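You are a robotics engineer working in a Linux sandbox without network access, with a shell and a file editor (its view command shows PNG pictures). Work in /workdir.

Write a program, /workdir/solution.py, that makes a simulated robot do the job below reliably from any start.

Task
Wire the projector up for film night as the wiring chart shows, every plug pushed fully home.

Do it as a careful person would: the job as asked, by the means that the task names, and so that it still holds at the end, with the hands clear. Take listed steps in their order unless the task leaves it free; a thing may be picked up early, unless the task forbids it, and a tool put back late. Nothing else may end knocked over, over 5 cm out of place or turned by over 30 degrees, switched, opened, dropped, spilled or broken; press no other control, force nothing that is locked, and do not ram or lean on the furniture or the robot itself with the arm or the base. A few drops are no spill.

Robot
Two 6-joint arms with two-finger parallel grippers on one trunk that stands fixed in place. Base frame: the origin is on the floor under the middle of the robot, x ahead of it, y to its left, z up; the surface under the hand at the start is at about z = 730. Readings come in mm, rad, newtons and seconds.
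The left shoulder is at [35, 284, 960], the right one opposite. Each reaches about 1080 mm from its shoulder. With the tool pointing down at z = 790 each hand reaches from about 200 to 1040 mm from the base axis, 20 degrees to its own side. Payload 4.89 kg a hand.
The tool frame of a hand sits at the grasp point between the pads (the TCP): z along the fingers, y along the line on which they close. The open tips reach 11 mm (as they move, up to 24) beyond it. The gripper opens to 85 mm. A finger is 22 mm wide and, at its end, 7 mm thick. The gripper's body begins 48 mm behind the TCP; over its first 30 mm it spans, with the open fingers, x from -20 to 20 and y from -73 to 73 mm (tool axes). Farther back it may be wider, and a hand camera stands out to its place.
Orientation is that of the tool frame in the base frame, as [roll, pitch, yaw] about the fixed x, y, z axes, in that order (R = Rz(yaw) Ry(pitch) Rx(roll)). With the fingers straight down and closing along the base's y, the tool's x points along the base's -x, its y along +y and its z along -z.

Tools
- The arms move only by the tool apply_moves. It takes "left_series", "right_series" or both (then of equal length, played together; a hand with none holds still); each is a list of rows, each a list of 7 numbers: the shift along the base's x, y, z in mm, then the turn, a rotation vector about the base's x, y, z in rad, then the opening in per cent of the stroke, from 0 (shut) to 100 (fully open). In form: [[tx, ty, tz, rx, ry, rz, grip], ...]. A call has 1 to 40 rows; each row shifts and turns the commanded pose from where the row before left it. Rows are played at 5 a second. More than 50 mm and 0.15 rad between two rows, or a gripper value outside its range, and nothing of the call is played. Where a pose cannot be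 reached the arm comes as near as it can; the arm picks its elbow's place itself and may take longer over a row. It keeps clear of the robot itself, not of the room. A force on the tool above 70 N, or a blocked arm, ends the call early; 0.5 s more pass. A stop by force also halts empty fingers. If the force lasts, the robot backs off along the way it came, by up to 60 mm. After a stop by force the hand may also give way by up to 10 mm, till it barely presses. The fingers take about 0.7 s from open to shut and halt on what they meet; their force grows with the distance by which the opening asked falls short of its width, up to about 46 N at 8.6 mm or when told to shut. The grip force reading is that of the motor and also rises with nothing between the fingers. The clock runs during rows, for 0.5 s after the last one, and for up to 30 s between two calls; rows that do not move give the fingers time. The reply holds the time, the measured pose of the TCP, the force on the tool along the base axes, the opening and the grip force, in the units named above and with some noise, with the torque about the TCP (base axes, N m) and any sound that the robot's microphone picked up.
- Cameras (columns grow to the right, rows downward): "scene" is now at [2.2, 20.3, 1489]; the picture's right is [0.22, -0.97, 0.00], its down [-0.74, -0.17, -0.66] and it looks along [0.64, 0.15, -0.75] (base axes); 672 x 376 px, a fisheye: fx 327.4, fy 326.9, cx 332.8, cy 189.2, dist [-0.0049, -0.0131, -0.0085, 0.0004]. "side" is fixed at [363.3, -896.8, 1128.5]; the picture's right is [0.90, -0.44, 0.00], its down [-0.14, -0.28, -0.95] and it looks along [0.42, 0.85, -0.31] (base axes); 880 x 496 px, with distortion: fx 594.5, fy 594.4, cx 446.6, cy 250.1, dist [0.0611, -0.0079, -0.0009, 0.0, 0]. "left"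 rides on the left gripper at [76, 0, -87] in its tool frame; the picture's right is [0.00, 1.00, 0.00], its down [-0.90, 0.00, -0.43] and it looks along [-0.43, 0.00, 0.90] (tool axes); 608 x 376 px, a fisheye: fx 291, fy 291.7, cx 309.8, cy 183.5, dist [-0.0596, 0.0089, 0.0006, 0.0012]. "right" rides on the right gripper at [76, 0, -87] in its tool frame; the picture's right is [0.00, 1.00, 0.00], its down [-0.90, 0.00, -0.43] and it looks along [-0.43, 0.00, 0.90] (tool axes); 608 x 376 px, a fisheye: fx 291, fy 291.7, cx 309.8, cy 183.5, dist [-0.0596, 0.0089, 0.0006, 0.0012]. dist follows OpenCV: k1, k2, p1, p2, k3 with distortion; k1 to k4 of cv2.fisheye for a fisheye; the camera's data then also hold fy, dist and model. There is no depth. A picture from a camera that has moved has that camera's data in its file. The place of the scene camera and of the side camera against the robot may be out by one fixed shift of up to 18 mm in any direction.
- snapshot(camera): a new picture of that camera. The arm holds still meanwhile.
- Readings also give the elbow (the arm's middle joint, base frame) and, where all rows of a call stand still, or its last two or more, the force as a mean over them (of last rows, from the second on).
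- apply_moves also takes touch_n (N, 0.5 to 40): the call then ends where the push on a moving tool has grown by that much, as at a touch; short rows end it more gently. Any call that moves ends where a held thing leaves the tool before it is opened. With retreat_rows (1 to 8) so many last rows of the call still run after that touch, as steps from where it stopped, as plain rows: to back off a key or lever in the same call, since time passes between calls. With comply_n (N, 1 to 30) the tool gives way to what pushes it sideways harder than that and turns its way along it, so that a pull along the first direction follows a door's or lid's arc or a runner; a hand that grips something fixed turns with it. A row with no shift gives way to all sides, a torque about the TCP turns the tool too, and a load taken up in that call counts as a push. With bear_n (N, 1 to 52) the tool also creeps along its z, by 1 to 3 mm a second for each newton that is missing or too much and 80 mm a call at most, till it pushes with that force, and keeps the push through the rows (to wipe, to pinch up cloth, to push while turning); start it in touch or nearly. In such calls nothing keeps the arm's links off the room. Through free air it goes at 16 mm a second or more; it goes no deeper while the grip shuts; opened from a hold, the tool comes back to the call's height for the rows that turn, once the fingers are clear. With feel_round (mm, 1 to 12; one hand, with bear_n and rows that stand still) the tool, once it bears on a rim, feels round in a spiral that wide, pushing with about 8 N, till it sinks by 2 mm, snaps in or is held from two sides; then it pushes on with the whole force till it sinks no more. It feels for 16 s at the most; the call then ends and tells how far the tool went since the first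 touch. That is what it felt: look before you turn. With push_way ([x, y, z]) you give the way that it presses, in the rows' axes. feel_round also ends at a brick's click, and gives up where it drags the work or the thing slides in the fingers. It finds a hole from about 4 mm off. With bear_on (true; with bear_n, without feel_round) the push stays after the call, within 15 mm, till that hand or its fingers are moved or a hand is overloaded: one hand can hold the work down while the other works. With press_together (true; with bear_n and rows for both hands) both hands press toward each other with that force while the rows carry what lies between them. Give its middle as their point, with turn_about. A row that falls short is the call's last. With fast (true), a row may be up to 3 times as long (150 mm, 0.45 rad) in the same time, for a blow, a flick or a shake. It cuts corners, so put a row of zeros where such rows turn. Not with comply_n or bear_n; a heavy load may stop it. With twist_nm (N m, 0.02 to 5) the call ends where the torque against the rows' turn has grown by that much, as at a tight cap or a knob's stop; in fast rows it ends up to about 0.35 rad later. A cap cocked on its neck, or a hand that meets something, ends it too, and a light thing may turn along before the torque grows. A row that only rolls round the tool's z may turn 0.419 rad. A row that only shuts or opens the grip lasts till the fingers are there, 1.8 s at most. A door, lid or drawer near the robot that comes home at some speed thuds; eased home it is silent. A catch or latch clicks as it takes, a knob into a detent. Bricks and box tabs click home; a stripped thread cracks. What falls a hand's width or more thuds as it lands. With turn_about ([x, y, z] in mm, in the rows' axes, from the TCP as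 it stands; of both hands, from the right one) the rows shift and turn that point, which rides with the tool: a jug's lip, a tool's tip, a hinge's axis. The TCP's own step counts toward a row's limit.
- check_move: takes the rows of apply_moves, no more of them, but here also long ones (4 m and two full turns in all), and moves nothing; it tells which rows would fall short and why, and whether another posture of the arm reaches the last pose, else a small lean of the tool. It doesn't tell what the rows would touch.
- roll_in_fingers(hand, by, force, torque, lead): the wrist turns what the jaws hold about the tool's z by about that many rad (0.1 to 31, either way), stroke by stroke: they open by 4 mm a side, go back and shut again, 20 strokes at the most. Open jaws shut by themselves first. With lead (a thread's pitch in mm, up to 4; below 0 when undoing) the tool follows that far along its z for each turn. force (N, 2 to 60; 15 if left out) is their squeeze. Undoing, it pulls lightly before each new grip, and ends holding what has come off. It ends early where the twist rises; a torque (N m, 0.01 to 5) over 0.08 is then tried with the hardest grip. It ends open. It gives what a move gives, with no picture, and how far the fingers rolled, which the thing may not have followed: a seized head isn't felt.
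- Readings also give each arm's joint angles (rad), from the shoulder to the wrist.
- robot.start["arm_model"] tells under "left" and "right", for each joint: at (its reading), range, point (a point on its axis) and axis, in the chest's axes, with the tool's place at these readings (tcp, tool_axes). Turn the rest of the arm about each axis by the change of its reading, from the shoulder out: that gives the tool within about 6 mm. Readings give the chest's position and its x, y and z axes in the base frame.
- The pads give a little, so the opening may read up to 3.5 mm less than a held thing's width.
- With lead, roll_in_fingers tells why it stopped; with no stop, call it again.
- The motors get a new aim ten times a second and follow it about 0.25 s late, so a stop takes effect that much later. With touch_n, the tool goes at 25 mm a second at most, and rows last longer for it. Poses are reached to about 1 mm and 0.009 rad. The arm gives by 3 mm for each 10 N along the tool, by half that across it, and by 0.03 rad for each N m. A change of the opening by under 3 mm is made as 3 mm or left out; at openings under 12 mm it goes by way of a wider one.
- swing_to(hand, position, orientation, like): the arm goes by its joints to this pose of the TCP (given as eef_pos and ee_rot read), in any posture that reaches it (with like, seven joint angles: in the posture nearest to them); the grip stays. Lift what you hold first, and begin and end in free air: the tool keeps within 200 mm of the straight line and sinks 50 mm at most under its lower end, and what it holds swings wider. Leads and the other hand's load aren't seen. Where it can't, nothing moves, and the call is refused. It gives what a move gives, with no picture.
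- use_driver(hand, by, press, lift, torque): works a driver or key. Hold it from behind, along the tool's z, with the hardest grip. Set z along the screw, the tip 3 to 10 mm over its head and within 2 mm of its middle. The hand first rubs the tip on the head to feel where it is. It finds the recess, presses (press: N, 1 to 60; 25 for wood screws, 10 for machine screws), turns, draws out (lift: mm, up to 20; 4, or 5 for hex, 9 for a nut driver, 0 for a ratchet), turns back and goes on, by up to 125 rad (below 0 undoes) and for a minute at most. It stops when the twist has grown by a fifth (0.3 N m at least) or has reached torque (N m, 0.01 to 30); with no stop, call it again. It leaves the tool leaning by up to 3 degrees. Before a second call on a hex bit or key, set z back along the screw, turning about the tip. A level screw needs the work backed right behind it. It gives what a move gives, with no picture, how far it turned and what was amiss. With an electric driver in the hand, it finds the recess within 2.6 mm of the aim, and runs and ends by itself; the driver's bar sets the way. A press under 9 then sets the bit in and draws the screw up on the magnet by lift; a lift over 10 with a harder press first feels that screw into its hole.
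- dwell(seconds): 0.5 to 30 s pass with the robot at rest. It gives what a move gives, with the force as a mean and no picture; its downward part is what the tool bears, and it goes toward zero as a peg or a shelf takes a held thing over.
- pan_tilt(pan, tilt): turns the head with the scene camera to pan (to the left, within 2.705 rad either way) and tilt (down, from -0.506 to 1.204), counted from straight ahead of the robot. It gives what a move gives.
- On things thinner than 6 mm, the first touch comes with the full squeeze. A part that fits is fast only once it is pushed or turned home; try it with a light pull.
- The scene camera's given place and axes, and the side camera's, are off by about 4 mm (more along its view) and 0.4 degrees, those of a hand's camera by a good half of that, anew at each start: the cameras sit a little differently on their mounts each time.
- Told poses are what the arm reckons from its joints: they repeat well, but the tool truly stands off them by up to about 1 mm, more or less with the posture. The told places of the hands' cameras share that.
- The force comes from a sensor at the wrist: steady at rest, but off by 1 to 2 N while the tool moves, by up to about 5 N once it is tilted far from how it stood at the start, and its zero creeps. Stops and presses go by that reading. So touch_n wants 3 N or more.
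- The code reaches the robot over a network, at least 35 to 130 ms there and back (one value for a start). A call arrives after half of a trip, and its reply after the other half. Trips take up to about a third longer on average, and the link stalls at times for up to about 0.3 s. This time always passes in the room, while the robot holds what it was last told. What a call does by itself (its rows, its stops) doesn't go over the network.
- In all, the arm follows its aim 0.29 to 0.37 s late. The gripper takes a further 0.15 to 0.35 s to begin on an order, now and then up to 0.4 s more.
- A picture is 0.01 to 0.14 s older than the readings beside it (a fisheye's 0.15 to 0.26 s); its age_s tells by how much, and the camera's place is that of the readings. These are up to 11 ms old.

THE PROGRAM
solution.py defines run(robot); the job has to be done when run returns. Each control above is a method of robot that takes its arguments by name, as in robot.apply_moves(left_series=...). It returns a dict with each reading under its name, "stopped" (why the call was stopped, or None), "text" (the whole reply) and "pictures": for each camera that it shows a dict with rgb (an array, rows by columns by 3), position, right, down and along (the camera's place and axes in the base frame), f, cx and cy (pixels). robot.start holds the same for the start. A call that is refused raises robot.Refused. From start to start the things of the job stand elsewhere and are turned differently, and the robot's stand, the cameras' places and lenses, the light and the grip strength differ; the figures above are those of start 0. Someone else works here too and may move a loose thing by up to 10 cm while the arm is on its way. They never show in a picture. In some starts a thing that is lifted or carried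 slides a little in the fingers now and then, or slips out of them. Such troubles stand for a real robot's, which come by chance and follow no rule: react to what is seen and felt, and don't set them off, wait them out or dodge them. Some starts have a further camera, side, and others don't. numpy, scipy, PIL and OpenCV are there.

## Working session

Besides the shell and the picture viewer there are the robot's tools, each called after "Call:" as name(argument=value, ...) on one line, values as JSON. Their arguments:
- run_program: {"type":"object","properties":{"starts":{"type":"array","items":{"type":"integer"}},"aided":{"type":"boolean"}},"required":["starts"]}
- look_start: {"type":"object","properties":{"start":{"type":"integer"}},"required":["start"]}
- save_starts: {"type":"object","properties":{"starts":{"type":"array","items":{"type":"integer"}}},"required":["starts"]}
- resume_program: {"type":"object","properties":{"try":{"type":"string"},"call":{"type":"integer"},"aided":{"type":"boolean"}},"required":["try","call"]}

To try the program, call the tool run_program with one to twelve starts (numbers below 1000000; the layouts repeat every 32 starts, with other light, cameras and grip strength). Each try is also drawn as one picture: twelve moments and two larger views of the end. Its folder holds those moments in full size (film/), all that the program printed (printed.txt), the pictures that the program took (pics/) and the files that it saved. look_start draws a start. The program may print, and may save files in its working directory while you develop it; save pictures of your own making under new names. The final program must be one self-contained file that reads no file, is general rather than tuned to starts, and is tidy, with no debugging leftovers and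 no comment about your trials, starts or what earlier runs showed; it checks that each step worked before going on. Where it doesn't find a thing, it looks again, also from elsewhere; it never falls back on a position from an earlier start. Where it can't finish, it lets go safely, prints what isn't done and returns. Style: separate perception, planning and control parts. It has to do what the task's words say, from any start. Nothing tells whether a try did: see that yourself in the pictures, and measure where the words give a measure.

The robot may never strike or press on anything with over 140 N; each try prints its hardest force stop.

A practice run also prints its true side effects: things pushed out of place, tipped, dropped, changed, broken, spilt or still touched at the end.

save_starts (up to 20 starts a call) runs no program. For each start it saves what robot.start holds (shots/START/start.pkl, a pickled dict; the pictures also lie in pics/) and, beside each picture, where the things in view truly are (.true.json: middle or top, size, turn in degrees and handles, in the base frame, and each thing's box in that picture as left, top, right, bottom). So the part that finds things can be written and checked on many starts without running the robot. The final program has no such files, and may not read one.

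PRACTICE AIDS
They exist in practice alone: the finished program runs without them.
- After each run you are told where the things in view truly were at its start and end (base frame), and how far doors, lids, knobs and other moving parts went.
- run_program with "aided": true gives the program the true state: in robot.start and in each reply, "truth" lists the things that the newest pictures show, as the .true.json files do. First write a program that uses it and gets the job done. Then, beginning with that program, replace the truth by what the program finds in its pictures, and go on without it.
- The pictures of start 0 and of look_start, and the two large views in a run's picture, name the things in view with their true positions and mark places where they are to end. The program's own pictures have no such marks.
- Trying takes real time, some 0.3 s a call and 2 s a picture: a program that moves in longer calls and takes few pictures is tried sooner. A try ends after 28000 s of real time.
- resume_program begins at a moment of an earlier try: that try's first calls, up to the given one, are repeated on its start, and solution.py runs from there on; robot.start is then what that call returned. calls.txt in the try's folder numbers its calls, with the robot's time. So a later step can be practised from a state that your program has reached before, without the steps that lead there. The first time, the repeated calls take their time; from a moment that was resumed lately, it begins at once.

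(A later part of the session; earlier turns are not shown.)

View /workdir/view/a.png

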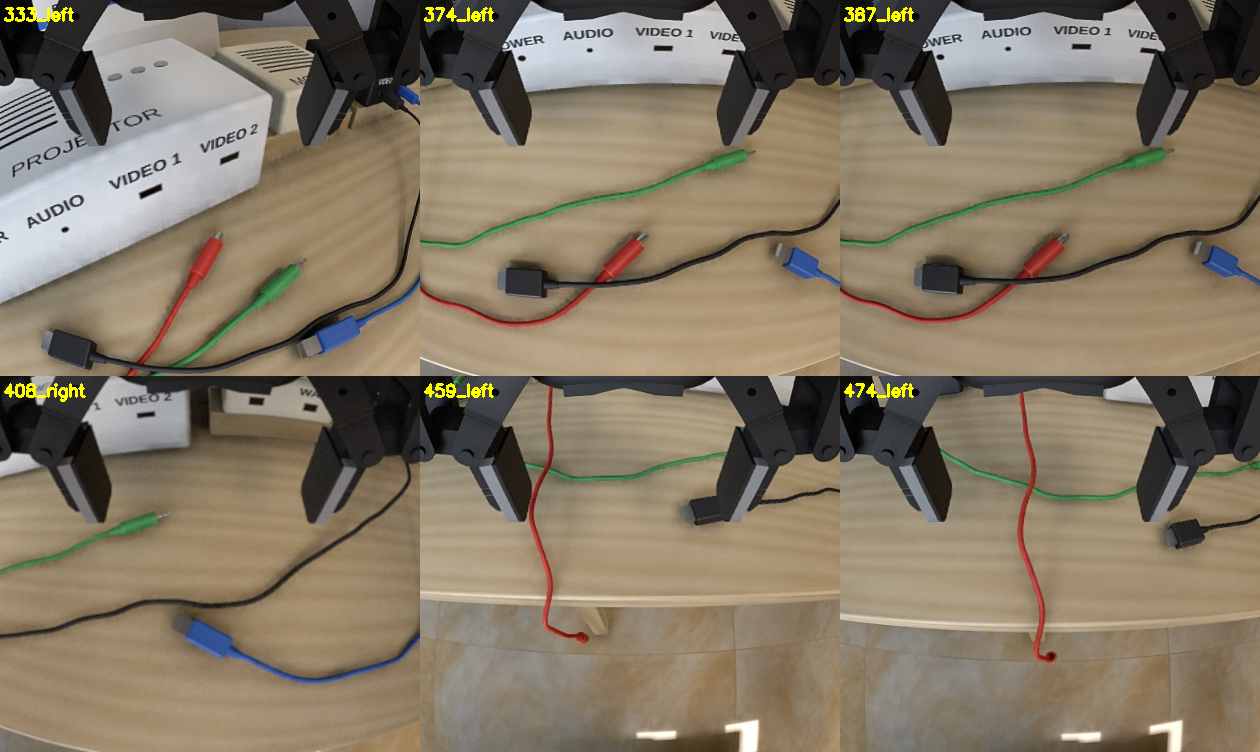

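```bash
cd /workdir && md5sum solution.py && wc -l solution.py parts/*.py && ls runs | tail -15 && cat /tmp/t50.py
```

```text
a6d9a7aa169a412dfbbda33b6ec1cc25  solution.py
  1947 solution.py
   267 parts/10_model.py
    75 parts/20_cameras.py
   170 parts/30_sockets.py
   171 parts/40_plugs.py
    69 parts/45_chart.py
    40 parts/50_reach.py
   260 parts/60_grasps.py
   130 parts/65_order.py
   135 parts/70_control.py
   136 parts/72_mover.py
   185 parts/75_insertion.py
   183 parts/78_scout.py
   159 parts/80_job.py
  3927 total
017_start1301
017_start1334
017_start1367
018_start2019
018_start2052
018_start2087
018_start2120
018_start2153
018_start2186
018_start2235
018_start2268
018_start2302
018_start2323
018_start2360
018_start2400
import glob,cv2,json,sys,numpy as np
sys.path.insert(0,'/workdir/dev')
from lib import *
pre=sys.argv[1]
rows=[];charts=[]
for run in sorted(glob.glob(f'/workdir/runs/{pre}_*')):
    js=sorted(glob.glob(run+'/pics/*.json'),key=lambda f:int(os.path.basename(f).split('_')[0]))
    js=[j for j in js if j.endswith(('left.json','right.json'))]
    V=[load(j[:-5]) for j in js[-3:]]
    left,right,mid=V
    y=mid.place[1]
    x=865 if '1367' not in run else 915
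    strips=[]
    for v,yc,w in ((left,y+290,300),(mid,y,300),(right,y-330,330)):
        P=grid(np.array([x-8.,yc,782.]),rightward(0.),-ahead(0.),w,125,0.75)
        strips.append(bgr(v.sample(v.rgb,P)[0]))
    im=np.hstack(strips).copy(); cv2.putText(im,run[-4:],(3,160),0,0.55,(0,255,255),2); rows.append(im)
    best=None
    for j in js[18:30]:
        v=load(j[:-5])
        if v.axes[2][2]>-0.2:
            c=np.array([x+305.,y-45,962.])
            f=flatten_chart(*v.sample(v.rgb,grid(c,rightward(0.0),-UP,760,560,1.0)))
            if f: best=f
    ch=cv2.cvtColor(bgr(best[1]),cv2.COLOR_GRAY2BGR) if best else np.zeros((280,426,3),np.uint8)
    ch=cv2.resize(ch,None,fx=.72,fy=.72,interpolation=cv2.INTER_AREA); cv2.putText(ch,run[-4:]+' '+(''.join(c[:3]+' ' for c in best[0]) if best else ''),(60,12),0,0.42,(0,0,255),1); charts.append(ch)
    print(run[-4:],len(js),'pictures')
cv2.imwrite('/workdir/view/ends_a.png',np.vstack(rows[:6])); cv2.imwrite('/workdir/view/ends_b.png',np.vstack(rows[6:]))
cv2.imwrite('/workdir/view/charts.png',np.vstack([np.hstack(charts[k:k+4]) for k in range(0,12,4)]))
```

```bash
cd /workdir && sed -i "s/x=865 if '1367' not in run else 915/x=915 if run[-4:] in ('1367','2120','2302') else 865/" /tmp/t50.py && python /tmp/t50.py 018
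```

```text
2019 94 pictures
2052 86 pictures
2087 86 pictures
2120 94 pictures
2153 86 pictures
2186 90 pictures
2235 82 pictures
2268 86 pictures
2302 316 pictures
2323 98 pictures
2360 98 pictures
2400 90 pictures
```

```bash
cd /workdir && cat parts/10_model.py parts/20_cameras.py parts/40_plugs.py
```

```text
"""Wires the projector up as the wiring chart shows.

Lengths are in mm, forces in N and angles in rad; places are in the robot's base frame.
A heading is an angle about the upright axis, counted from the base's x.
"""
import re
from collections import Counter, defaultdict
from contextlib import contextmanager
from dataclasses import dataclass, replace
from functools import lru_cache
from itertools import permutations, product

import cv2
import numpy as np
from scipy import ndimage
from scipy.optimize import least_squares
from scipy.spatial import cKDTree
from scipy.spatial.transform import Rotation

# =============================================================================
# What the things and the robot look like
# =============================================================================

HANDS = ("left", "right")
UP = np.array([0.0, 0.0, 1.0])
TABLE_Z, TABLE_EDGE_X = 730.0, 585.0


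@dataclass(frozen=True)
class PlugShape:
    """A plug in its own frame: the origin in the middle of its body, x toward the pin."""
    width: float
    height: float
    pin: float
    round: bool
    socket: str


PLUGS = {
    "red": PlugShape(12.0, 12.0, 10.0, True, "POWER"),
    "green": PlugShape(11.0, 11.0, 14.0, True, "AUDIO"),
    "black": PlugShape(21.0, 12.0, 9.0, False, "VIDEO"),
    "blue": PlugShape(16.0, 14.0, 13.0, False, "LAN"),
}
HALF_BODY = 15.0
BOOT_END = -25.0
LEAD_WIDTH = 3.4
# A seated plug's lead comes down to the table ARCH_LENGTH behind it and turns back at LOOP_DEPTH.
ARCH_LENGTH, LOOP_DEPTH = 160.0, 200.0


@dataclass(frozen=True)
class DeviceShape:
    """A device seen from its front. Sockets are given by their place to the right of the middle."""
    sockets: tuple
    light_print: bool
    width: float
    depth: float
    height: float
    plinth: bool


DEVICES = {
    "PROJECTOR": DeviceShape((("POWER", -90.0), ("AUDIO", -30.0), ("VIDEO 1", 30.0), ("VIDEO 2", 90.0)),
                             False, 250, 171, 93, False),
    "LOUDSPEAKER": DeviceShape((("AUDIO", 0.0),), True, 110, 159, 153, False),
    "POWER SUPPLY": DeviceShape((("POWER", 0.0),), True, 74, 135, 80, True),
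    "MODEM": DeviceShape((("LAN", -26.0), ("WAN", 26.0)), False, 106, 125, 79, True),
    "MEDIA PLAYER": DeviceShape((("VIDEO", -28.0), ("LAN", 28.0)), True, 112, 120, 77, True),
}
SOCKET_HEIGHT = 52.0
PLINTH_HEIGHT, PLINTH_SIDE, PLINTH_FRONT = 34.0, 12.0, 5.0
SOCKET_HOLES = {"POWER": (5.8, 5.8), "AUDIO": (3.9, 3.9), "VIDEO": (14.3, 4.9),
                "LAN": (12.1, 8.5), "WAN": (12.1, 8.5)}
SOCKET_RIM = 1.0
LABEL_EM, LABEL_RISE = 12.2, 17.5

# Bold sans capitals: the advance and the strokes' corners, in hundredths of an em.
GLYPHS = {
    "A": (72, "8,-3 35,69 37,69 64,-3; 19,23 53,23"),
    "C": (72, "63,52 54,62 39,65 23,61 13,48 11,34 13,21 23,8 39,4 54,8 64,19"),
    "D": (72, "14,-3 14,72; 14,63 36,63 51,58 59,47 61,34 59,22 51,10 37,6 14,6"),
    "E": (67, "14,-3 14,72; 14,63 56,63; 14,35 53,35; 14,6 58,6"),
    "I": (28, "14,-3 14,72"),
    "J": (56, "22,63 41,63; 41,72 41,20 37,8 26,4 15,8 9,17"),
    "K": (72, "14,-3 14,72; 62,72 16,29; 34,42 66,-3"),
    "L": (61, "14,-3 14,72; 14,6 53,6"),
    "M": (83, "13,-3 13,69 17,69 41,2 43,2 67,69 70,69 70,-3"),
    "N": (72, "13,-3 13,69 16,69 56,0 59,0 59,72"),
    "O": (78, "39,65 23,61 14,50 11,34 14,19 23,8 39,4 55,8 64,19 67,34 64,50 55,61 39,65"),
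    "P": (67, "14,-3 14,72; 14,63 40,63 52,58 56,47 52,35 40,30 14,30"),
    "R": (72, "14,-3 14,72; 14,63 44,63 56,58 60,48 56,37 44,32 14,32; 42,32 63,-3"),
    "S": (67, "54,54 47,62 33,65 19,62 13,51 19,41 47,31 56,20 50,8 34,4 18,7 10,17"),
    "T": (61, "6,63 55,63; 30,63 30,-3"),
    "U": (72, "13,72 13,25 18,10 36,4 53,10 59,25 59,72"),
    "V": (67, "7,72 32,0 35,0 60,72"),
    "W": (94, "7,72 24,0 27,0 46,69 48,69 67,0 70,0 87,72"),
    "Y": (67, "8,72 33,28 59,72; 33,28 33,-3"),
    "1": (56, "11,51 29,64; 30,72 30,-3; 11,5 48,5"),
    "2": (56, "11,52 17,62 28,65 40,61 44,51 38,38 18,22 10,8; 9,6 47,6"),
    " ": (28, ""),
}
CAP_HEIGHT, STROKE = 69, 14

FINGER_WIDTH, FINGER_THICKNESS, FINGER_REACH, FULL_OPENING = 22.0, 7.0, 24.0, 85.0
CAMERA_IN_TOOL = np.array([76.0, 0.0, -87.0])
CAMERA_TILT = np.radians(25.5)


# =============================================================================
# Geometry
# =============================================================================

def ahead(heading):
    return np.array([np.cos(heading), np.sin(heading), 0.0])


def rightward(heading):
    return np.array([np.sin(heading), -np.cos(heading), 0.0])


def heading_of(vector):
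    return np.arctan2(vector[1], vector[0])


def wrapped(angle):
    return (angle + np.pi) % (2 * np.pi) - np.pi


def turned(heading, pitch=0.0):
    """The frame whose x points along the heading, raised by pitch."""
    return Rotation.from_euler("yz", [-pitch, heading]).as_matrix()


def tool_axes(heading, lean):
    """Fingers down and leaning toward the heading, with the camera behind them."""
    return turned(heading, lean) @ np.diag([-1.0, 1.0, -1.0])


def grid(centre, right, down, width, height, step):
    """Points of a flat patch, as rows by columns by 3."""
    across, along = ((np.arange(n) - (n - 1) / 2) * step
                     for n in (round(width / step), round(height / step)))
    return centre + across[None, :, None] * right + along[:, None, None] * down


def ramp(value, none, full):
    return np.clip((value - none) / (full - none), 0.0, 1.0)


@dataclass(frozen=True)
class Pose:
    """Where a hand's grasp point is, which way the hand faces and how far its fingers lean that way."""
    place: np.ndarray
    heading: float
    lean: float

    @property
    def axes(self):
        return tool_axes(self.heading, self.lean)

    def shifted(self, shift):
        return replace(self, place=self.place + shift)

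    def toward(self, other, part):
        return Pose(self.place + part * (other.place - self.place),
                    self.heading + part * (other.heading - self.heading),
                    self.lean + part * (other.lean - self.lean))


def pose_of(place, axes):
    heading = wrapped(heading_of(axes[:, 1]) - np.pi / 2)
    return Pose(place, heading, np.arctan2(axes[:, 2] @ ahead(heading), -axes[2, 2]))


@dataclass(frozen=True)
class Box:
    """An upright box, between two corners in the frame of an origin and a heading."""
    origin: np.ndarray
    heading: float
    low: tuple
    high: tuple

    def local(self, points):
        return (points - self.origin) @ turned(self.heading)

    def distance(self, points):
        local = self.local(points)
        beyond = np.maximum(np.array(self.low) - local, local - np.array(self.high))
        return np.linalg.norm(np.maximum(beyond, 0), axis=-1) + np.minimum(beyond.max(axis=-1), 0)

    def hides(self, eye, points, margin):
        start = self.local(eye)
        way = self.local(points) - start + 1e-9
        first, second = (np.array(self.low) - margin - start) / way, (np.array(self.high) + margin - start) / way
        enters, leaves = np.minimum(first, second).max(axis=-1), np.maximum(first, second).min(axis=-1)
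        return (enters < leaves) & (enters < 1) & (leaves > 0)


@dataclass
class Face:
    """A device's front: its middle at socket height, the heading into it, and the sockets that have a plug."""
    name: str
    middle: np.ndarray
    heading: float
    score: float = 0.0
    taken: frozenset = frozenset()

    @property
    def shape(self):
        return DEVICES[self.name]

    def point(self, right, up=0.0):
        return self.middle + right * rightward(self.heading) + up * UP

    def seated(self, label, colour):
        """The plug as it sits home in that socket."""
        middle = self.point(dict(self.shape.sockets)[label]) - HALF_BODY * ahead(self.heading)
        return Plug(colour, np.array([*middle[:2], TABLE_Z + SOCKET_HEIGHT]), self.heading)

    def boxes(self):
        shape, foot = self.shape, np.array([*self.middle[:2], TABLE_Z])
        half = shape.width / 2
        boxes = [Box(foot, self.heading, (0, -half, -10), (shape.depth, half, shape.height))]
        if shape.plinth:
            half += PLINTH_SIDE
            boxes.append(Box(foot, self.heading, (-PLINTH_FRONT, -half, -10), (shape.depth, half, PLINTH_HEIGHT)))
        return boxes


@dataclass(eq=False)
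class Plug:
    """The score tells how plainly a loose plug was seen; lead holds points of its lead, from the plug on."""
    colour: str
    middle: np.ndarray
    heading: float
    score: float = 0.0
    lead: tuple = ()

    @property
    def shape(self):
        return PLUGS[self.colour]

    def point(self, along):
        return self.middle + along * ahead(self.heading)

    def lying_at(self, place):
        return replace(self, middle=np.array([*place[:2], TABLE_Z + self.shape.height / 2]))

    def is_near(self, other, distance):
        return self.colour == other.colour and np.linalg.norm((self.middle - other.middle)[:2]) < distance

    def box(self):
        across, up = self.shape.width / 2, self.shape.height / 2
        return Box(self.middle, self.heading, (BOOT_END, -across, -up), (HALF_BODY + self.shape.pin, across, up))


@dataclass(frozen=True)
class Socket:
    """A socket that the chart names, and the colour of the lead that goes into it."""
    device: str
    label: str
    colour: str

    def __str__(self):
        return f"{self.colour} lead into {self.device} {self.label}"


# =============================================================================
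# Perception: pictures
# =============================================================================

class View:
    """A picture of a hand's fisheye camera, whose mount is off by a shift and a turn."""

    def __init__(self, picture, opening, mount=np.zeros(6)):
        self.rgb = np.asarray(picture["rgb"], np.float32)
        self.grey = self.rgb.mean(axis=2)
        self.focus = np.array([picture["f"], picture["fy"]], float)
        self.centre = np.array([picture["cx"], picture["cy"]], float)
        self.lens = np.array(picture["dist"][:4], float)
        u, _, v = np.linalg.svd(np.array([picture[k] for k in ("right", "down", "along")], float))
        self.told_axes = u @ v
        self.told_place = np.array(picture["position"], float)
        self.clear = self._clear_of_gripper(opening)
        self.set_mount(mount)

    def set_mount(self, mount):
        self.place = self.told_place + mount[:3] @ self.told_axes
        self.axes = Rotation.from_rotvec(mount[3:]).as_matrix() @ self.told_axes

    def _clear_of_gripper(self, opening):
        rows, columns = np.indices(self.grey.shape)
        aside, below = np.abs(columns - self.centre[0]), rows - self.centre[1]
        inner = 1.15 * opening - 18
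        tip = 22 + 10 * (opening / FULL_OPENING) ** 2
        finger = (below > tip) & (aside > inner) & (aside < inner + 52 + 0.5 * (below - tip))
        links = (below > 78) & (aside > inner) & (aside < inner + 150 + 1.2 * (below - 78))
        return ~(finger | links | (below > 155) | (np.hypot(aside, below) > 292))

    def project(self, points):
        local = (points - self.place) @ self.axes.T
        radius = np.hypot(local[..., 0], local[..., 1]) + 1e-9
        angle = np.arctan2(radius, local[..., 2])
        bent = angle * np.polyval([*self.lens[::-1], 1.0], np.minimum(angle, 1.4) ** 2)
        return local[..., :2] * (bent / radius)[..., None] * self.focus + self.centre

    def sample(self, image, points):
        """The image's values at the points, and whether each of them is in view."""
        pixels = self.project(points).astype(np.float32)
        seen = cv2.remap(self.clear.astype(np.uint8), pixels, None, cv2.INTER_NEAREST) > 0
        return cv2.remap(image, pixels, None, cv2.INTER_LINEAR), seen


def best_match(image, template):
    """The template's best correlation, and where: from the image's middle, in pixels."""
    scores = cv2.matchTemplate(image, template, cv2.TM_CCOEFF_NORMED)
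    row, column = np.unravel_index(np.argmax(scores), scores.shape)

    def vertex(line, k):
        if not 0 < k < len(line) - 1:
            return k
        return k + 0.5 * (line[k + 1] - line[k - 1]) / (2 * line[k] - line[k + 1] - line[k - 1] + 1e-9)

    place = np.array([vertex(scores[row], column), vertex(scores[:, column], row)])
    return scores[row, column], place - (np.array(scores.shape[::-1]) - 1) / 2


@lru_cache(maxsize=None)
def lettering(text, stroke=STROKE):
    """The text's ink at 100 pixels an em."""
    ink = np.zeros((CAP_HEIGHT + 1, sum(GLYPHS[letter][0] for letter in text)), np.uint8)
    left = 0
    for letter in text:
        advance, strokes = GLYPHS[letter]
        for line in filter(None, strokes.split(";")):
            corners = np.array([corner.split(",") for corner in line.split()], int)
            corners = (corners * [1, -1] + [left, CAP_HEIGHT]).astype(np.int32)
            cv2.polylines(ink, [corners], False, 1, stroke - 1)
        left += advance
    return ink.astype(np.float32)


# =============================================================================
# Perception: plugs and leads on the table
# =============================================================================

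WORK_AREA = (np.array([TABLE_EDGE_X, -700.0]), np.array([1000.0, 560.0]))
MAP_Z = TABLE_Z + 6.0
LEAD_STEP, LEAD_NEAR_PLUG = 6.0, 260.0


def colour_shares(rgb, wood):
    """For each lead's colour, how much each pixel looks like it, from 0 to 1."""
    tone = rgb / wood
    red, green, blue = np.moveaxis(tone / (tone.mean(axis=-1, keepdims=True) + 0.08), -1, 0)
    hues = {"red": ramp(red - green, 0.1, 0.65),
            "green": ramp(green - np.maximum(red, blue), 0.02, 0.3),
            "blue": ramp(blue - green, 0.3, 0.75)}
    darkness = ramp(tone.min(axis=-1), 0.85, 0.4)
    shares = {colour: np.maximum(hue, ramp(hue, 0.1, 0.5) * darkness) for colour, hue in hues.items()}
    shares["black"] = ramp(tone.max(axis=-1), 0.75, 0.45) * ramp(np.maximum.reduce(list(hues.values())), 0.7, 0.3)
    return {colour: share.astype(np.float32) for colour, share in shares.items()}


class TableMap:
    """What one view shows of the table round a centre, as seen from straight above."""

    def __init__(self, view, faces, seated, centre, radius, step):
        self.view, self.step = view, step
        self.low = np.maximum(centre[:2] - radius, WORK_AREA[0])
        high = np.minimum(centre[:2] + radius, WORK_AREA[1])
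        xs, ys = (np.arange(a, b, step) for a, b in zip(self.low, high))
        self.points = np.stack(np.broadcast_arrays(xs[:, None], ys[None, :], MAP_Z), axis=-1)
        rgb, self.seen = view.sample(view.rgb, self.points)
        self.devices = [box for face in faces for box in face.boxes()]
        for box in self.devices + [plug.box() for plug in seated]:
            self.seen &= ~box.hides(view.place, self.points, 4.0)
        self.seen &= self.points[..., 0] < max(face.middle[0] for face in faces) + 10
        rgb[~self.seen] = np.median(rgb[self.seen], axis=0) if self.seen.any() else 128
        wood = cv2.medianBlur(rgb.astype(np.uint8), 2 * round(30 / step) + 1).astype(np.float32) + 1
        self.wood = np.median(wood, axis=(0, 1))
        self.shares = colour_shares(rgb, wood)
        red, _, blue = np.moveaxis(rgb / wood, -1, 0)
        self.like_wood = (red > 0.31) & (blue < 1.1 * red)

    def at(self, image, places):
        cells = np.moveaxis((places[..., :2] - self.low) / self.step, -1, 0)
        return ndimage.map_coordinates(image, cells, order=1, output=np.float32)

    def _probes(self, shape, middle, heading):
        """Places that a plug lying so would cover or leave bare, with weights that add up to its score."""
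        slant = np.abs((middle - self.view.place) @ turned(heading))
        slant = slant / slant[2]
        length = HALF_BODY + shape.height / 2 * slant[0] * (0.7 if shape.round else 1.0)
        width = shape.width / 2 * np.hypot(1, slant[1]) if shape.round else (shape.width + shape.height * slant[1]) / 2
        lengthwise, crosswise = np.linspace(-0.8, 0.8, 7) * length, np.linspace(-0.6, 0.6, 3) * width
        nose = length + 2.5 if shape.round else length + shape.pin + 2.5
        groups = [
            (0.55, [(x, y) for x in lengthwise for y in (1.5 - width, 0, width - 1.5)]),
            (0.20, [(x, y) for x in (2 - length, length - 2) for y in crosswise]),
            (0.25, [(BOOT_END - x, 0) for x in (-3, 0, 3, 6, 9)]),
            (-0.50, [(x, y) for x in lengthwise for y in (-width - 2, width + 2)]),
            (-0.25, [(nose, y) for y in crosswise]),
            (-1.00, [(nose + 5, y) for y in np.arange(-10, 11, 2.5)]),
            (-0.25, [(-length - x, y * max(width - 1.5, 5.5)) for x in (2.5, 5, 9) for y in (-1, 1)]),
        ]
        offsets = np.array([place for _, places in groups for place in places])
        weights = np.array([weight / len(places) for weight, places in groups for _ in places])
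        return offsets @ turned(heading)[:2, :2].T, weights

    def _best_pose(self, colour, share, middle, headings, reach, step):
        line = np.arange(-reach, reach + step / 2, step)
        middles = middle[:2] + np.stack(np.meshgrid(line, line), axis=-1).reshape(-1, 2)
        best = None
        for heading in headings:
            offsets, weights = self._probes(PLUGS[colour], middle, heading)
            scores = self.at(share, middles[:, None] + offsets) @ weights
            if best is None or scores.max() > best.score:
                place = np.array([*middles[np.argmax(scores)], TABLE_Z + PLUGS[colour].height / 2])
                best = Plug(colour, place, wrapped(heading), score=float(scores.max()))
        return best

    def plugs(self, colour):
        """The loose plugs of that colour, the clearest first."""
        share = self.shares[colour]
        without_shadows = share * (1 - 0.6 * self.like_wood) if colour == "black" and self.step < 1 else share
        bulk = cv2.GaussianBlur(share, (0, 0), 4.5 / self.step)
        peaks = (bulk == ndimage.maximum_filter(bulk, round(24 / self.step))) & (bulk > 0.4)
        found = []
        for peak in self.points[peaks][np.argsort(-bulk[peaks])[:6]]:
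            rough = self._best_pose(colour, share, peak, np.radians(np.arange(0, 360, 10)), 10.0, 2.0)
            headings = rough.heading + np.radians(np.arange(-10, 11, 2))
            plug = self._best_pose(colour, without_shadows, rough.middle, headings, 4.0, 0.5)
            nose = np.array([plug.point(along) for along in (18, 22, 26, 30)])
            unseen = 1 - self.at(self.seen.astype(np.float32), nose).mean()
            lead = follow_lead([self], colour, plug.point(BOOT_END), plug.heading + np.pi, LEAD_NEAR_PLUG)
            found.append(replace(plug, score=max(plug.score, rough.score) - 0.25 * unseen, lead=lead))
        return distinct(found)

    def shows_seated(self, plug):
        """How plainly the view shows the lead behind a seated plug, from 0 to 1; None if that place is hidden."""
        points = grid(plug.point(BOOT_END - 10), rightward(plug.heading), ahead(plug.heading), 20, 20, 1.0)
        rgb, seen = self.view.sample(self.view.rgb, points)
        if not seen.all() or any(box.hides(self.view.place, points, 2.0).any() for box in self.devices):
            return None
        return float(colour_shares(rgb, self.wood)[plug.colour].max(axis=1).mean())

    def covered(self, colour):
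        """Where things of that colour cover the map; the other things' rims and shadows do not count as black."""
        covered = self.shares[colour] > 0.5
        if colour == "black":
            coloured = np.maximum.reduce([self.shares[other] for other in PLUGS if other != colour]) > 0.5
            to_coloured, to_any_plug = (ndimage.distance_transform_edt(~mask) * self.step
                                        for mask in (coloured, self.bulky(coloured | covered)))
            shadow = self.like_wood & ((to_coloured < 5) | (to_any_plug < 8))
            covered &= ~shadow & (to_coloured > 1.7)
        return covered

    def bulky(self, mask):
        """The parts of a mask that are too thick for a lead."""
        disc = cv2.getStructuringElement(cv2.MORPH_ELLIPSE, (round(8.5 / self.step),) * 2)
        return ndimage.binary_opening(mask, disc)

    def raised(self, points, height):
        """Where things that show at those points of the map are, if they hang so high above it."""
        return points + (self.view.place - points) * height / (self.view.place[2] - MAP_Z)


def follow_lead(maps, colour, place, heading, length):
    """Points of a lead, followed from a place on for that length at most, also past what hides a bit of it."""
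    def best_way(widest_turn, gap):
        headings = heading + np.radians(np.arange(-widest_turn, widest_turn + 1, 5))
        ways = np.stack([np.cos(headings), np.sin(headings), 0 * headings], axis=-1)
        rays = place + ways[:, None] * (gap + np.arange(3.0, 16.0, 3.0))[:, None]
        shown = np.max([table.at(table.shares[colour], rays).mean(axis=1) for table in maps], axis=0)
        scores = shown - 0.1 * np.abs(headings - heading)
        return headings[np.argmax(scores)] if scores.max() > 0.25 + gap / 100 else None

    points = []
    while LEAD_STEP * len(points) < length:
        ways = (best_way(widest_turn, gap) for widest_turn, gap in ((40, 0), (20, 15), (15, 30)))
        heading = next((way for way in ways if way is not None), None)
        if heading is None:
            break
        place = place + LEAD_STEP * ahead(heading)
        points.append(place)
    return tuple(points)


def lead_ends(maps, colour):
    """Stand-ins for plugs, with no score, at both ends of the longest stretch of that lead in sight."""
    seeds = np.vstack([table.points[table.covered(colour)] for table in maps])
    around = np.radians(np.arange(0, 180, 10))
    rays = np.array([np.outer(np.arange(-12, 13, 3), ahead(heading)) for heading in around])
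    longest = ()
    for seed in seeds[::len(seeds) // 16 + 1]:
        shown = np.max([table.at(table.shares[colour], seed + rays).mean(axis=1) for table in maps], axis=0)
        back, forth = (follow_lead(maps, colour, seed, around[np.argmax(shown)] + turn, 500) for turn in (np.pi, 0))
        longest = max(longest, (*back[::-1], seed, *forth), key=len)
    if len(longest) < 12:
        return []
    return [Plug(colour, lead[0], heading_of(lead[0] - lead[4]), lead=lead[4:4 + round(LEAD_NEAR_PLUG / LEAD_STEP)])
            for lead in (longest, longest[::-1])]


def distinct(plugs, least=0.5):
    """Of plugs that were found at the same place, the clearest."""
    kept = []
    for plug in sorted(plugs, key=lambda p: -p.score):
        if plug.score > least and not any(plug.is_near(other, 15) for other in kept):
            kept.append(plug)
    return kept
```

```bash
cd /workdir && cat parts/50_reach.py parts/60_grasps.py parts/65_order.py
```

```text
# =============================================================================
# Planning: where the hands can go
# =============================================================================

class Reach:
    """How much stretch an arm has left at a pose, from the robot's own arm model."""

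    def __init__(self, start, name):
        model = start["arm_model"][name]
        points = np.array(model["point"]) + start["chest position"]
        normal, wrist_axis = np.array(model["axis"][1]), np.array(model["axis"][5])
        tcp, along = np.array(model["tcp"]) + start["chest position"], np.array(model["tool_axes"][2])

        def in_plane(link):
            return np.linalg.norm(link - (link @ normal) * normal)

        self.pivot = points[0]
        self.length = in_plane(points[3] - points[1]) + in_plane(points[4] - points[3])
        self.wrist_link = abs((points[6] - points[5]) @ wrist_axis)
        self.tool_length = abs((tcp - points[5]) @ along)
        self.offset = (tcp - self.tool_length * along - self.pivot) @ normal

    def spare(self, pose):
        along = pose.axes[:, 2]
        wrist = pose.place - self.tool_length * along - self.pivot
        swing = heading_of(wrist) - np.arcsin(np.clip(self.offset / np.hypot(*wrist[:2]), -1, 1))
        if abs(pose.heading - swing) > 2.8:
            return -np.inf
        link = np.cross(along, -rightward(swing))
        wrist = wrist - self.wrist_link * link / np.linalg.norm(link)
        return self.length - np.hypot(wrist @ ahead(swing), wrist[2])


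def viewpoint(target, heading, lean, distance, above_axis=0.0):
    """The pose whose camera sees the target at that distance, so far ahead of its axis."""
    slope = lean + CAMERA_TILT + above_axis
    camera = target - distance * (np.sin(slope) * ahead(heading) - np.cos(slope) * UP)
    return Pose(camera - tool_axes(heading, lean) @ CAMERA_IN_TOOL, heading, lean)


# =============================================================================
# Planning: room for the gripper, grasps and paths
# =============================================================================

SPARE_REACH = 12.0
TRAVEL_Z = 950.0
HOVER = 80.0


@lru_cache(maxsize=None)
def gripper_hull(opening):
    """Points on the gripper's and its camera's outside, in the tool frame."""
    spread = opening / 2
    sections = np.array([(FINGER_REACH, 11, spread + 7.5), (0, 11, spread + 9), (-10, 16, spread + 15),
                         (-24, 20, spread + 32), (-48, 20, 0.45 * spread + 54), (-66, 20, 0.22 * spread + 64),
                         (-78, 20, 0.22 * spread + 64), (-90, 38, 45), (-150, 40, 42), (-200, 48, 48)])
    points = []
    for z in np.r_[FINGER_REACH:-90:-6, -90:-200:-12]:
        x, y = (np.interp(-z, -sections[:, 0], sections[:, k]) for k in (1, 2))
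        corner = 0.75 if z < -85 else 1.0
        points += [(x * i, y * j, z) if 0 in (i, j) else (corner * x * i, corner * y * j, z)
                   for i in (-1, 0, 1) for j in (-1, 0, 1)]
    points += [(x, y, z) for x in (50, 75, 100) for y in (-24, 0, 24) for z in (-115, -72)]
    return np.array(points, float)


def room_at(pose, opening, boxes, load=()):
    """How far the gripper, with the points of its load, stays from the boxes."""
    points = pose.place + np.vstack([gripper_hull(round(opening)), *load]) @ pose.axes.T
    return min(box.distance(points).min() for box in boxes)


def room_along(poses, opening, boxes, load=()):
    return min(room_at(start.toward(end, part), opening, boxes, load)
               for start, end in zip(poses, poses[1:]) for part in np.linspace(0.04, 1, 25))


def path_between(start, goal, opening, boxes, load=()):
    """Poses that lead to the goal: straight if there is room, else farther out or higher up."""
    def raised(pose, z, back):
        return pose.shifted(np.array([-back, 0.0, max(0.0, z - pose.place[2])]))

    paths = [[goal]] + [[raised(start, z, back), raised(goal, z, back), goal]
                        for z, back in ((0, 40), (870, 0), (870, 50), (TRAVEL_Z, 0))]
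    enough = min(12.0, room_at(start, opening, boxes, load) - 1, room_at(goal, opening, boxes, load) - 1)
    return next((path for path in paths if room_along([start] + path, opening, boxes, load) >= enough), paths[-1])


@dataclass(frozen=True)
class Grasp:
    """A pinch on a plug, or on its lead so far back from it."""
    hand: str
    pose: Pose
    opening: float
    width: float
    back: float
    style: tuple
    cost: float

    @property
    def hover(self):
        return self.pose.shifted(HOVER * UP)

    @property
    def for_plugging(self):
        return self.style[0] == "straight"


def pinch_pose(spot, heading, lean):
    """The pose whose pads close on the spot, with their lowest corner on the table."""
    rise, slope = spot[2] - TABLE_Z, max(np.tan(lean), 1e-3)
    middle = (min(rise / slope, FINGER_WIDTH * np.cos(lean)) - rise * slope) / 2
    corner = np.array([*spot[:2], TABLE_Z]) - middle * ahead(heading)
    return Pose(corner - tool_axes(heading, lean) @ [FINGER_WIDTH / 2, 0, FINGER_REACH], heading, lean)


def straight_pinch(plug, lean):
    return pinch_pose(plug.point(-3.0), plug.heading, lean)


class Places:
    """A set of places on the table."""

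    def __init__(self, parts):
        self.places = np.vstack([np.zeros((1, 3)), *parts])[:, :2]
        self.tree = cKDTree(self.places)

    def distance(self, points):
        return self.tree.query(np.reshape(points, (-1, 3))[:, :2])[0]

    def within(self, spot, heading, half_length, half_width):
        near = self.places[self.tree.query_ball_point(spot[:2], np.hypot(half_length, half_width))]
        local = (near - spot[:2]) @ turned(heading)[:2, :2]
        return np.all(np.abs(local) < [half_length, half_width], axis=1).sum() > 4


class Clutter:
    """What lies round a task's plug and its stretch of lead: anything, other plugs, and leads in the air."""

    def __init__(self, maps, task):
        plug = task.plug
        lead = Places([np.linspace(a, b, 3) for a, b in zip((plug.point(BOOT_END), *plug.lead), plug.lead)])
        flat, bulky, arches = [], [], []
        for table in maps:
            foreign = np.zeros_like(table.seen)
            for colour in PLUGS:
                covered = table.covered(colour) & self._nearest_to(table, maps)
                if colour in (plug.colour, "black"):
                    points = table.points[covered]
                    gap = np.minimum(plug.box().distance(points), lead.distance(points) - LEAD_WIDTH / 2)
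                    covered[covered] = gap > (4.5 if colour == plug.colour else 2.0)
                foreign |= covered
                arches += self._arches(table, table.points[covered], [s for s in task.seated if s.colour == colour])
            flat.append(table.points[foreign])
            bulky.append(table.points[table.bulky(foreign)])
        self.anything, self.plugs, self.arches = Places(flat + arches), Places(bulky), Places(arches)

    @staticmethod
    def _nearest_to(table, maps):
        offsets = [np.abs(table.points[..., 1] - other.view.place[1]) for other in (table, *maps)]
        return offsets[0] < np.min(offsets, axis=0) + 40

    @staticmethod
    def _arches(table, points, seated):
        """All the places where a seated plug's lead may hang, given where it shows."""
        parts = []
        for plug, height in product(seated, (0.0, 12.0, 24.0, 36.0, 46.0)):
            raised = table.raised(points, height)
            from_plug = np.linalg.norm((raised - plug.middle)[:, :2], axis=1)
            parts.append(raised[from_plug < ARCH_LENGTH - 1.5 * height])
        return parts

    def landing(self, spot, heading, width):
        """How wide to open round a thing, and what is under the fingers then: nothing, a lead or more."""
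        for margin in (5.0, 2.5):
            zone = (spot, heading, FINGER_WIDTH / 2 + 3, width / 2 + margin + FINGER_THICKNESS + 1.5)
            if not self.anything.within(*zone) and not self.arches.within(spot, heading, 24, zone[3] + 8):
                return width + 2 * margin, "nothing"
        blocked = self.plugs.within(*zone) or self.arches.within(spot, heading, 24, zone[3] + 8)
        return width + 2 * margin, "more" if blocked else "lead"

    def room_round(self, plug):
        points = [plug.point(along) for along in range(-30, 25, 9)]
        return min(self.anything.distance(points).min(), self.arches.distance(points).min() - 12)


class GraspPlanner:
    """Chooses how to take a plug: straight for plugging in, or anyhow to lay it down elsewhere."""

    PLUGGING_LEANS = np.radians([15.0, 25.0])
    SKEWS_AND_LEANS = np.radians([(0, 0), (0, 15), (180, 0), (25, 20), (-25, 20), (45, 30), (-45, 30)])

    def __init__(self, reaches, boxes):
        self.reaches, self.boxes = reaches, boxes

    def fits(self, hand, pose, opening, room=5.0):
        above = pose.shifted(HOVER * UP)
        return (min(self.reaches[hand].spare(pose), self.reaches[hand].spare(above)) > SPARE_REACH
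                and all(room_at(pose.toward(above, part), opening, self.boxes) > room for part in (0, 0.3, 0.6)))

    def ways_to_plug(self, seat):
        """The hands and leans with which a plug can be pushed into its seat."""
        return [(hand, lean) for lean in self.PLUGGING_LEANS for hand in HANDS
                if self.reaches[hand].spare(self.plugging_pose(seat, lean)) > SPARE_REACH + 8]

    @staticmethod
    def plugging_pose(seat, lean):
        lying = seat.lying_at(seat.middle)
        return straight_pinch(lying, lean).shifted(seat.middle - lying.middle)

    def straight_grasps(self, task, clutter):
        plug = task.plug
        opening, under = clutter.landing(plug.point(-3.0), plug.heading, plug.shape.width)
        crowding = {"nothing": 0, "lead": 9, "more": 24}[under] / (1 + task.tries.total())
        for hand, lean in self.ways_to_plug(task.seat):
            pose = straight_pinch(plug, lean)
            if self.fits(hand, pose, opening):
                spare = self.reaches[hand].spare(self.plugging_pose(task.seat, lean))
                cost = crowding + 4 * (lean - self.PLUGGING_LEANS[0]) - min(spare, 100) / 400
                yield Grasp(hand, pose, opening, plug.shape.width, 0.0, ("straight", hand, lean), cost)

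    @staticmethod
    def pinch_spots(task):
        """The plug's middle and the spots where its lead lies on the table: place, heading, width and way back."""
        plug = task.plug
        if plug.score:
            yield plug.middle, plug.heading, plug.shape.width, 0.0
        raised_ends = [s for s in (task.seated if plug.score else [task.seat, *task.seated]) if s.colour == plug.colour]
        for k in range(3, len(plug.lead) - 2, 2):
            spot = np.array([*plug.lead[k][:2], TABLE_Z + LEAD_WIDTH / 2])
            if all(np.linalg.norm((spot - end.middle)[:2]) > ARCH_LENGTH - 20 for end in raised_ends):
                yield spot, heading_of(plug.lead[k - 2] - plug.lead[k + 2]), LEAD_WIDTH, LEAD_STEP * k - BOOT_END

    def shifting_grasps(self, task, clutter):
        for spot, heading, width, back in self.pinch_spots(task):
            overlaid = clutter.anything.within(spot, heading, FINGER_WIDTH / 2 + 3, width / 2 - 1)
            for skew, lean in self.SKEWS_AND_LEANS:
                span = width / abs(np.cos(skew)) + FINGER_WIDTH * abs(np.tan(skew))
                opening, under = clutter.landing(spot, heading + skew, span)
                crowding = {"nothing": 0, "lead": 5 if back or lean else 1.5, "more": 7}[under]
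                cost = (2 + (0.6 + back / 120 if back else 0) + abs(np.sin(skew)) + 0.1 * abs(skew)
                        + 5 * overlaid + crowding - (opening - span) / 12)
                pose = pinch_pose(spot, wrapped(heading + skew), lean)
                style = ("shift", np.ceil(back / 45), abs(np.sin(skew)) > 0.1)
                for hand in HANDS:
                    comfort = min(self.reaches[hand].spare(pose), 150) / 600
                    yield Grasp(hand, pose, opening, width, back, style, cost - comfort)

    def best_grasp(self, task, clutter, hand_at_hand=None):
        """The cheapest grasp; those in a style that was tried before cost more."""
        def price(grasp):
            return grasp.cost + 1.5 * task.tries[grasp.style] - 0.3 * (grasp.hand == hand_at_hand)

        grasps = list(self.shifting_grasps(task, clutter))
        if task.plug.score and not task.keep_out:
            grasps += self.straight_grasps(task, clutter)
        return next((g for g in sorted(grasps, key=price) if self.fits(g.hand, g.pose, g.opening, room=4.0)), None)

    @staticmethod
    def resting_places(task, grasp):
        """Ways to lay the plug down, each with what it costs to get there and the turn that it takes."""
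        plug, options = task.plug, []
        for shift in grid(np.zeros(3), ahead(0.0), rightward(0.0), 340, 460, 20.0).reshape(-1, 3):
            middle = plug.lying_at(plug.middle + shift).middle
            backward = -shift @ ahead(plug.heading)
            if task.free_area.distance(middle) > 0 or (task.keep_out and task.keep_out.covers(middle, 45)):
                continue
            if np.linalg.norm(shift) < 30 or (not plug.score and backward < 60):
                continue
            cost = np.linalg.norm(shift) / 100 + np.linalg.norm(middle - task.seat.middle) / 200
            cost += (np.linalg.norm(shift) - backward) * grasp.back / 8000
            if task.other_end is not None:
                span, new_span = (np.linalg.norm(place - task.other_end) for place in (plug.middle, middle))
                cost += max(0.0, new_span - max(span, 230.0)) / 15 + max(0.0, span - new_span - 40) / 50
            for turn in np.radians([0, -30, 30, -60, 60, -90, 90]):
                lying = replace(plug, middle=middle, heading=wrapped(plug.heading + turn))
                awkward = (0.8 + grasp.back / 40) * abs(turn) + 2 * max(0.0, abs(lying.heading) - 1.8)
                options.append((cost + awkward, turn, lying))
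        return sorted(options, key=lambda option: option[0])

    def resting_pose(self, task, grasp, clutter):
        """Where the hand can lay the plug down: free to be taken straight, with its lead off the other plugs."""
        best_cost, best_pose = np.inf, grasp.pose
        ways = self.ways_to_plug(task.seat)
        far_point = (task.plug.point(BOOT_END), *task.plug.lead)[-1]
        others = Places([other.middle for other in task.loose if other.colour != task.plug.colour])
        for cost, turn, lying in self.resting_places(task, grasp):
            if cost > best_cost:
                break
            cost += max(0.0, lying.shape.width / 2 + 26 - clutter.room_round(lying)) / 4
            cost += max(0.0, 35 - others.distance(np.linspace(lying.point(-50), far_point, 12)).min()) / 20
            place = lying.middle + turned(turn) @ (grasp.pose.place - task.plug.middle)
            pose = Pose(np.array([*place[:2], grasp.pose.place[2]]), grasp.pose.heading + turn, grasp.pose.lean)
            if (cost < best_cost and clutter.arches.distance(place)[0] > 35
                    and self.fits(grasp.hand, pose, 40, room=8.0)
                    and any(self.fits(hand, straight_pinch(lying, lean), 30, room=25.0) for hand, lean in ways)):
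                best_cost, best_pose = cost, pose
        return best_pose


# =============================================================================
# Planning: the order of the work
# =============================================================================

@dataclass(frozen=True)
class Loop:
    """The half ellipse that a lead closes off, between two places at the devices' fronts."""
    first: np.ndarray
    second: np.ndarray

    def covers(self, point, margin):
        offset = point - (self.first + self.second) / 2
        half_width = abs(self.first[1] - self.second[1]) / 2
        return np.hypot(min(offset[0], 0.0) / (LOOP_DEPTH + margin), offset[1] / (half_width + margin)) < 1


@dataclass
class Task:
    """A loose plug to be plugged in, or just to be moved out of the area that another lead will cover."""
    plug: Plug
    socket: Socket
    seat: Plug
    other_end: np.ndarray
    free_area: Box
    loose: list
    seated: list
    tries: Counter
    keep_out: Loop = None


class Bench:
    """The devices, the sockets that the chart names, and how far the work has come."""

    TOLERABLE_SHIFT = 40.0

    def __init__(self):
        self.faces, self.first_faces, self.sockets = {}, {}, []
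        self.tries = defaultdict(Counter)

    def is_done(self, socket):
        return socket.label in self.faces[socket.device].taken

    def mark(self, socket, done):
        face = self.faces[socket.device]
        face.taken = face.taken | {socket.label} if done else face.taken - {socket.label}

    def to_do(self, colour=None):
        return [s for s in self.sockets if not self.is_done(s) and colour in (None, s.colour)]

    def seat(self, socket):
        return self.faces[socket.device].seated(socket.label, socket.colour)

    def leeway(self, device):
        """How much farther back a device may slide from where it stood."""
        now, first = self.faces[device], self.first_faces[device]
        return self.TOLERABLE_SHIFT - (now.middle - first.middle) @ ahead(first.heading)

    def seated_plugs(self):
        return [self.seat(socket) for socket in self.sockets if self.is_done(socket)]

    def boxes(self):
        return [box for face in self.faces.values() for box in face.boxes()] + [p.box() for p in self.seated_plugs()]

    def free_area(self):
        """The part of the table where plugs may be laid down."""
        ys = [face.middle[1] for face in self.faces.values()]
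        return Box(np.zeros(3), 0.0, (TABLE_EDGE_X + 45, min(ys) - 180, 0), (1000, max(ys) + 80, 2000))

    def partner(self, socket):
        return next(other for other in self.sockets if other.colour == socket.colour and other != socket)

    def outward(self, socket, place):
        """How far a place is from the middle of all the sockets, on this socket's side."""
        middle = np.mean([self.seat(other).middle[1] for other in self.sockets])
        return (place[1] - middle) * np.sign(self.seat(socket).middle[1] - middle)

    def is_outer(self, socket):
        here, there = (self.outward(s, self.seat(s).middle) for s in (socket, self.partner(socket)))
        return here > there

    def loop(self, socket):
        """The area that the lead will arch over, or close off, once this socket has its plug."""
        here, there = (self.seat(s).middle for s in (socket, self.partner(socket)))
        if not self.is_done(self.partner(socket)):
            there = here + np.array([0.0, 100.0 * np.sign(there[1] - here[1]), 0.0])
        return Loop(here, there)

    def task_for(self, plug, plugs):
        free = sorted(self.to_do(plug.colour), key=lambda socket: self.seat(socket).middle[1])
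        twins = [other for other in plugs if other.colour == plug.colour and other is not plug]
        on_left = plug.middle[1] > twins[0].middle[1] if twins else plug.heading > 0
        socket = free[-1] if on_left else free[0]
        if self.is_done(self.partner(socket)):
            twins = [self.seat(self.partner(socket))]
        return Task(plug, socket, self.seat(socket), twins[0].middle if twins else None, self.free_area(),
                    plugs, self.seated_plugs(), self.tries[socket])

    def in_the_way(self, task, tasks):
        """The tasks whose plugs this one's lead would cover. Inner plugs get drawn back by their outer ends."""
        loop, closes = self.loop(task.socket), self.is_done(self.partner(task.socket))
        return [other for other in tasks
                if other.plug.colour != task.plug.colour and loop.covers(other.plug.middle, 25)
                and (closes or self.is_outer(other.socket) or self.is_done(self.partner(other.socket)))]

    def cuts_off(self, task, other):
        """Whether the other plug would have to be carried in over this task's lead to get to its socket."""
        if self.is_done(self.partner(task.socket)):
            return self.loop(task.socket).covers(other.seat.middle, 0)
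        socket_out, lead_out, plug_out = (self.outward(task.socket, thing.middle)
                                          for thing in (other.seat, task.seat, other.plug))
        return 0 < socket_out < lead_out < plug_out + 25

    def order(self, plugs):
        """What can be done next, the best first: outer ends before inner ones, and no lead over a loose plug."""
        tasks = [self.task_for(plug, plugs) for plug in plugs]

        def cost(task):
            inner = 0 if self.is_outer(task.socket) else 12 if self.is_done(self.partner(task.socket)) else 24
            cut_off = sum(self.cuts_off(task, other) for other in tasks if other.plug.colour != task.plug.colour)
            weary = 3.0 * max(0, task.tries.total() - 3)
            return inner + 4 * len(self.in_the_way(task, tasks)) + 6 * cut_off + weary - task.plug.middle[0] / 200

        ordered = []
        for task in sorted(tasks, key=cost):
            ordered += [replace(other, keep_out=self.loop(task.socket))
                        for other in self.in_the_way(task, tasks) if other.tries.total() < 4]
            ordered.append(task)
        return ordered
```

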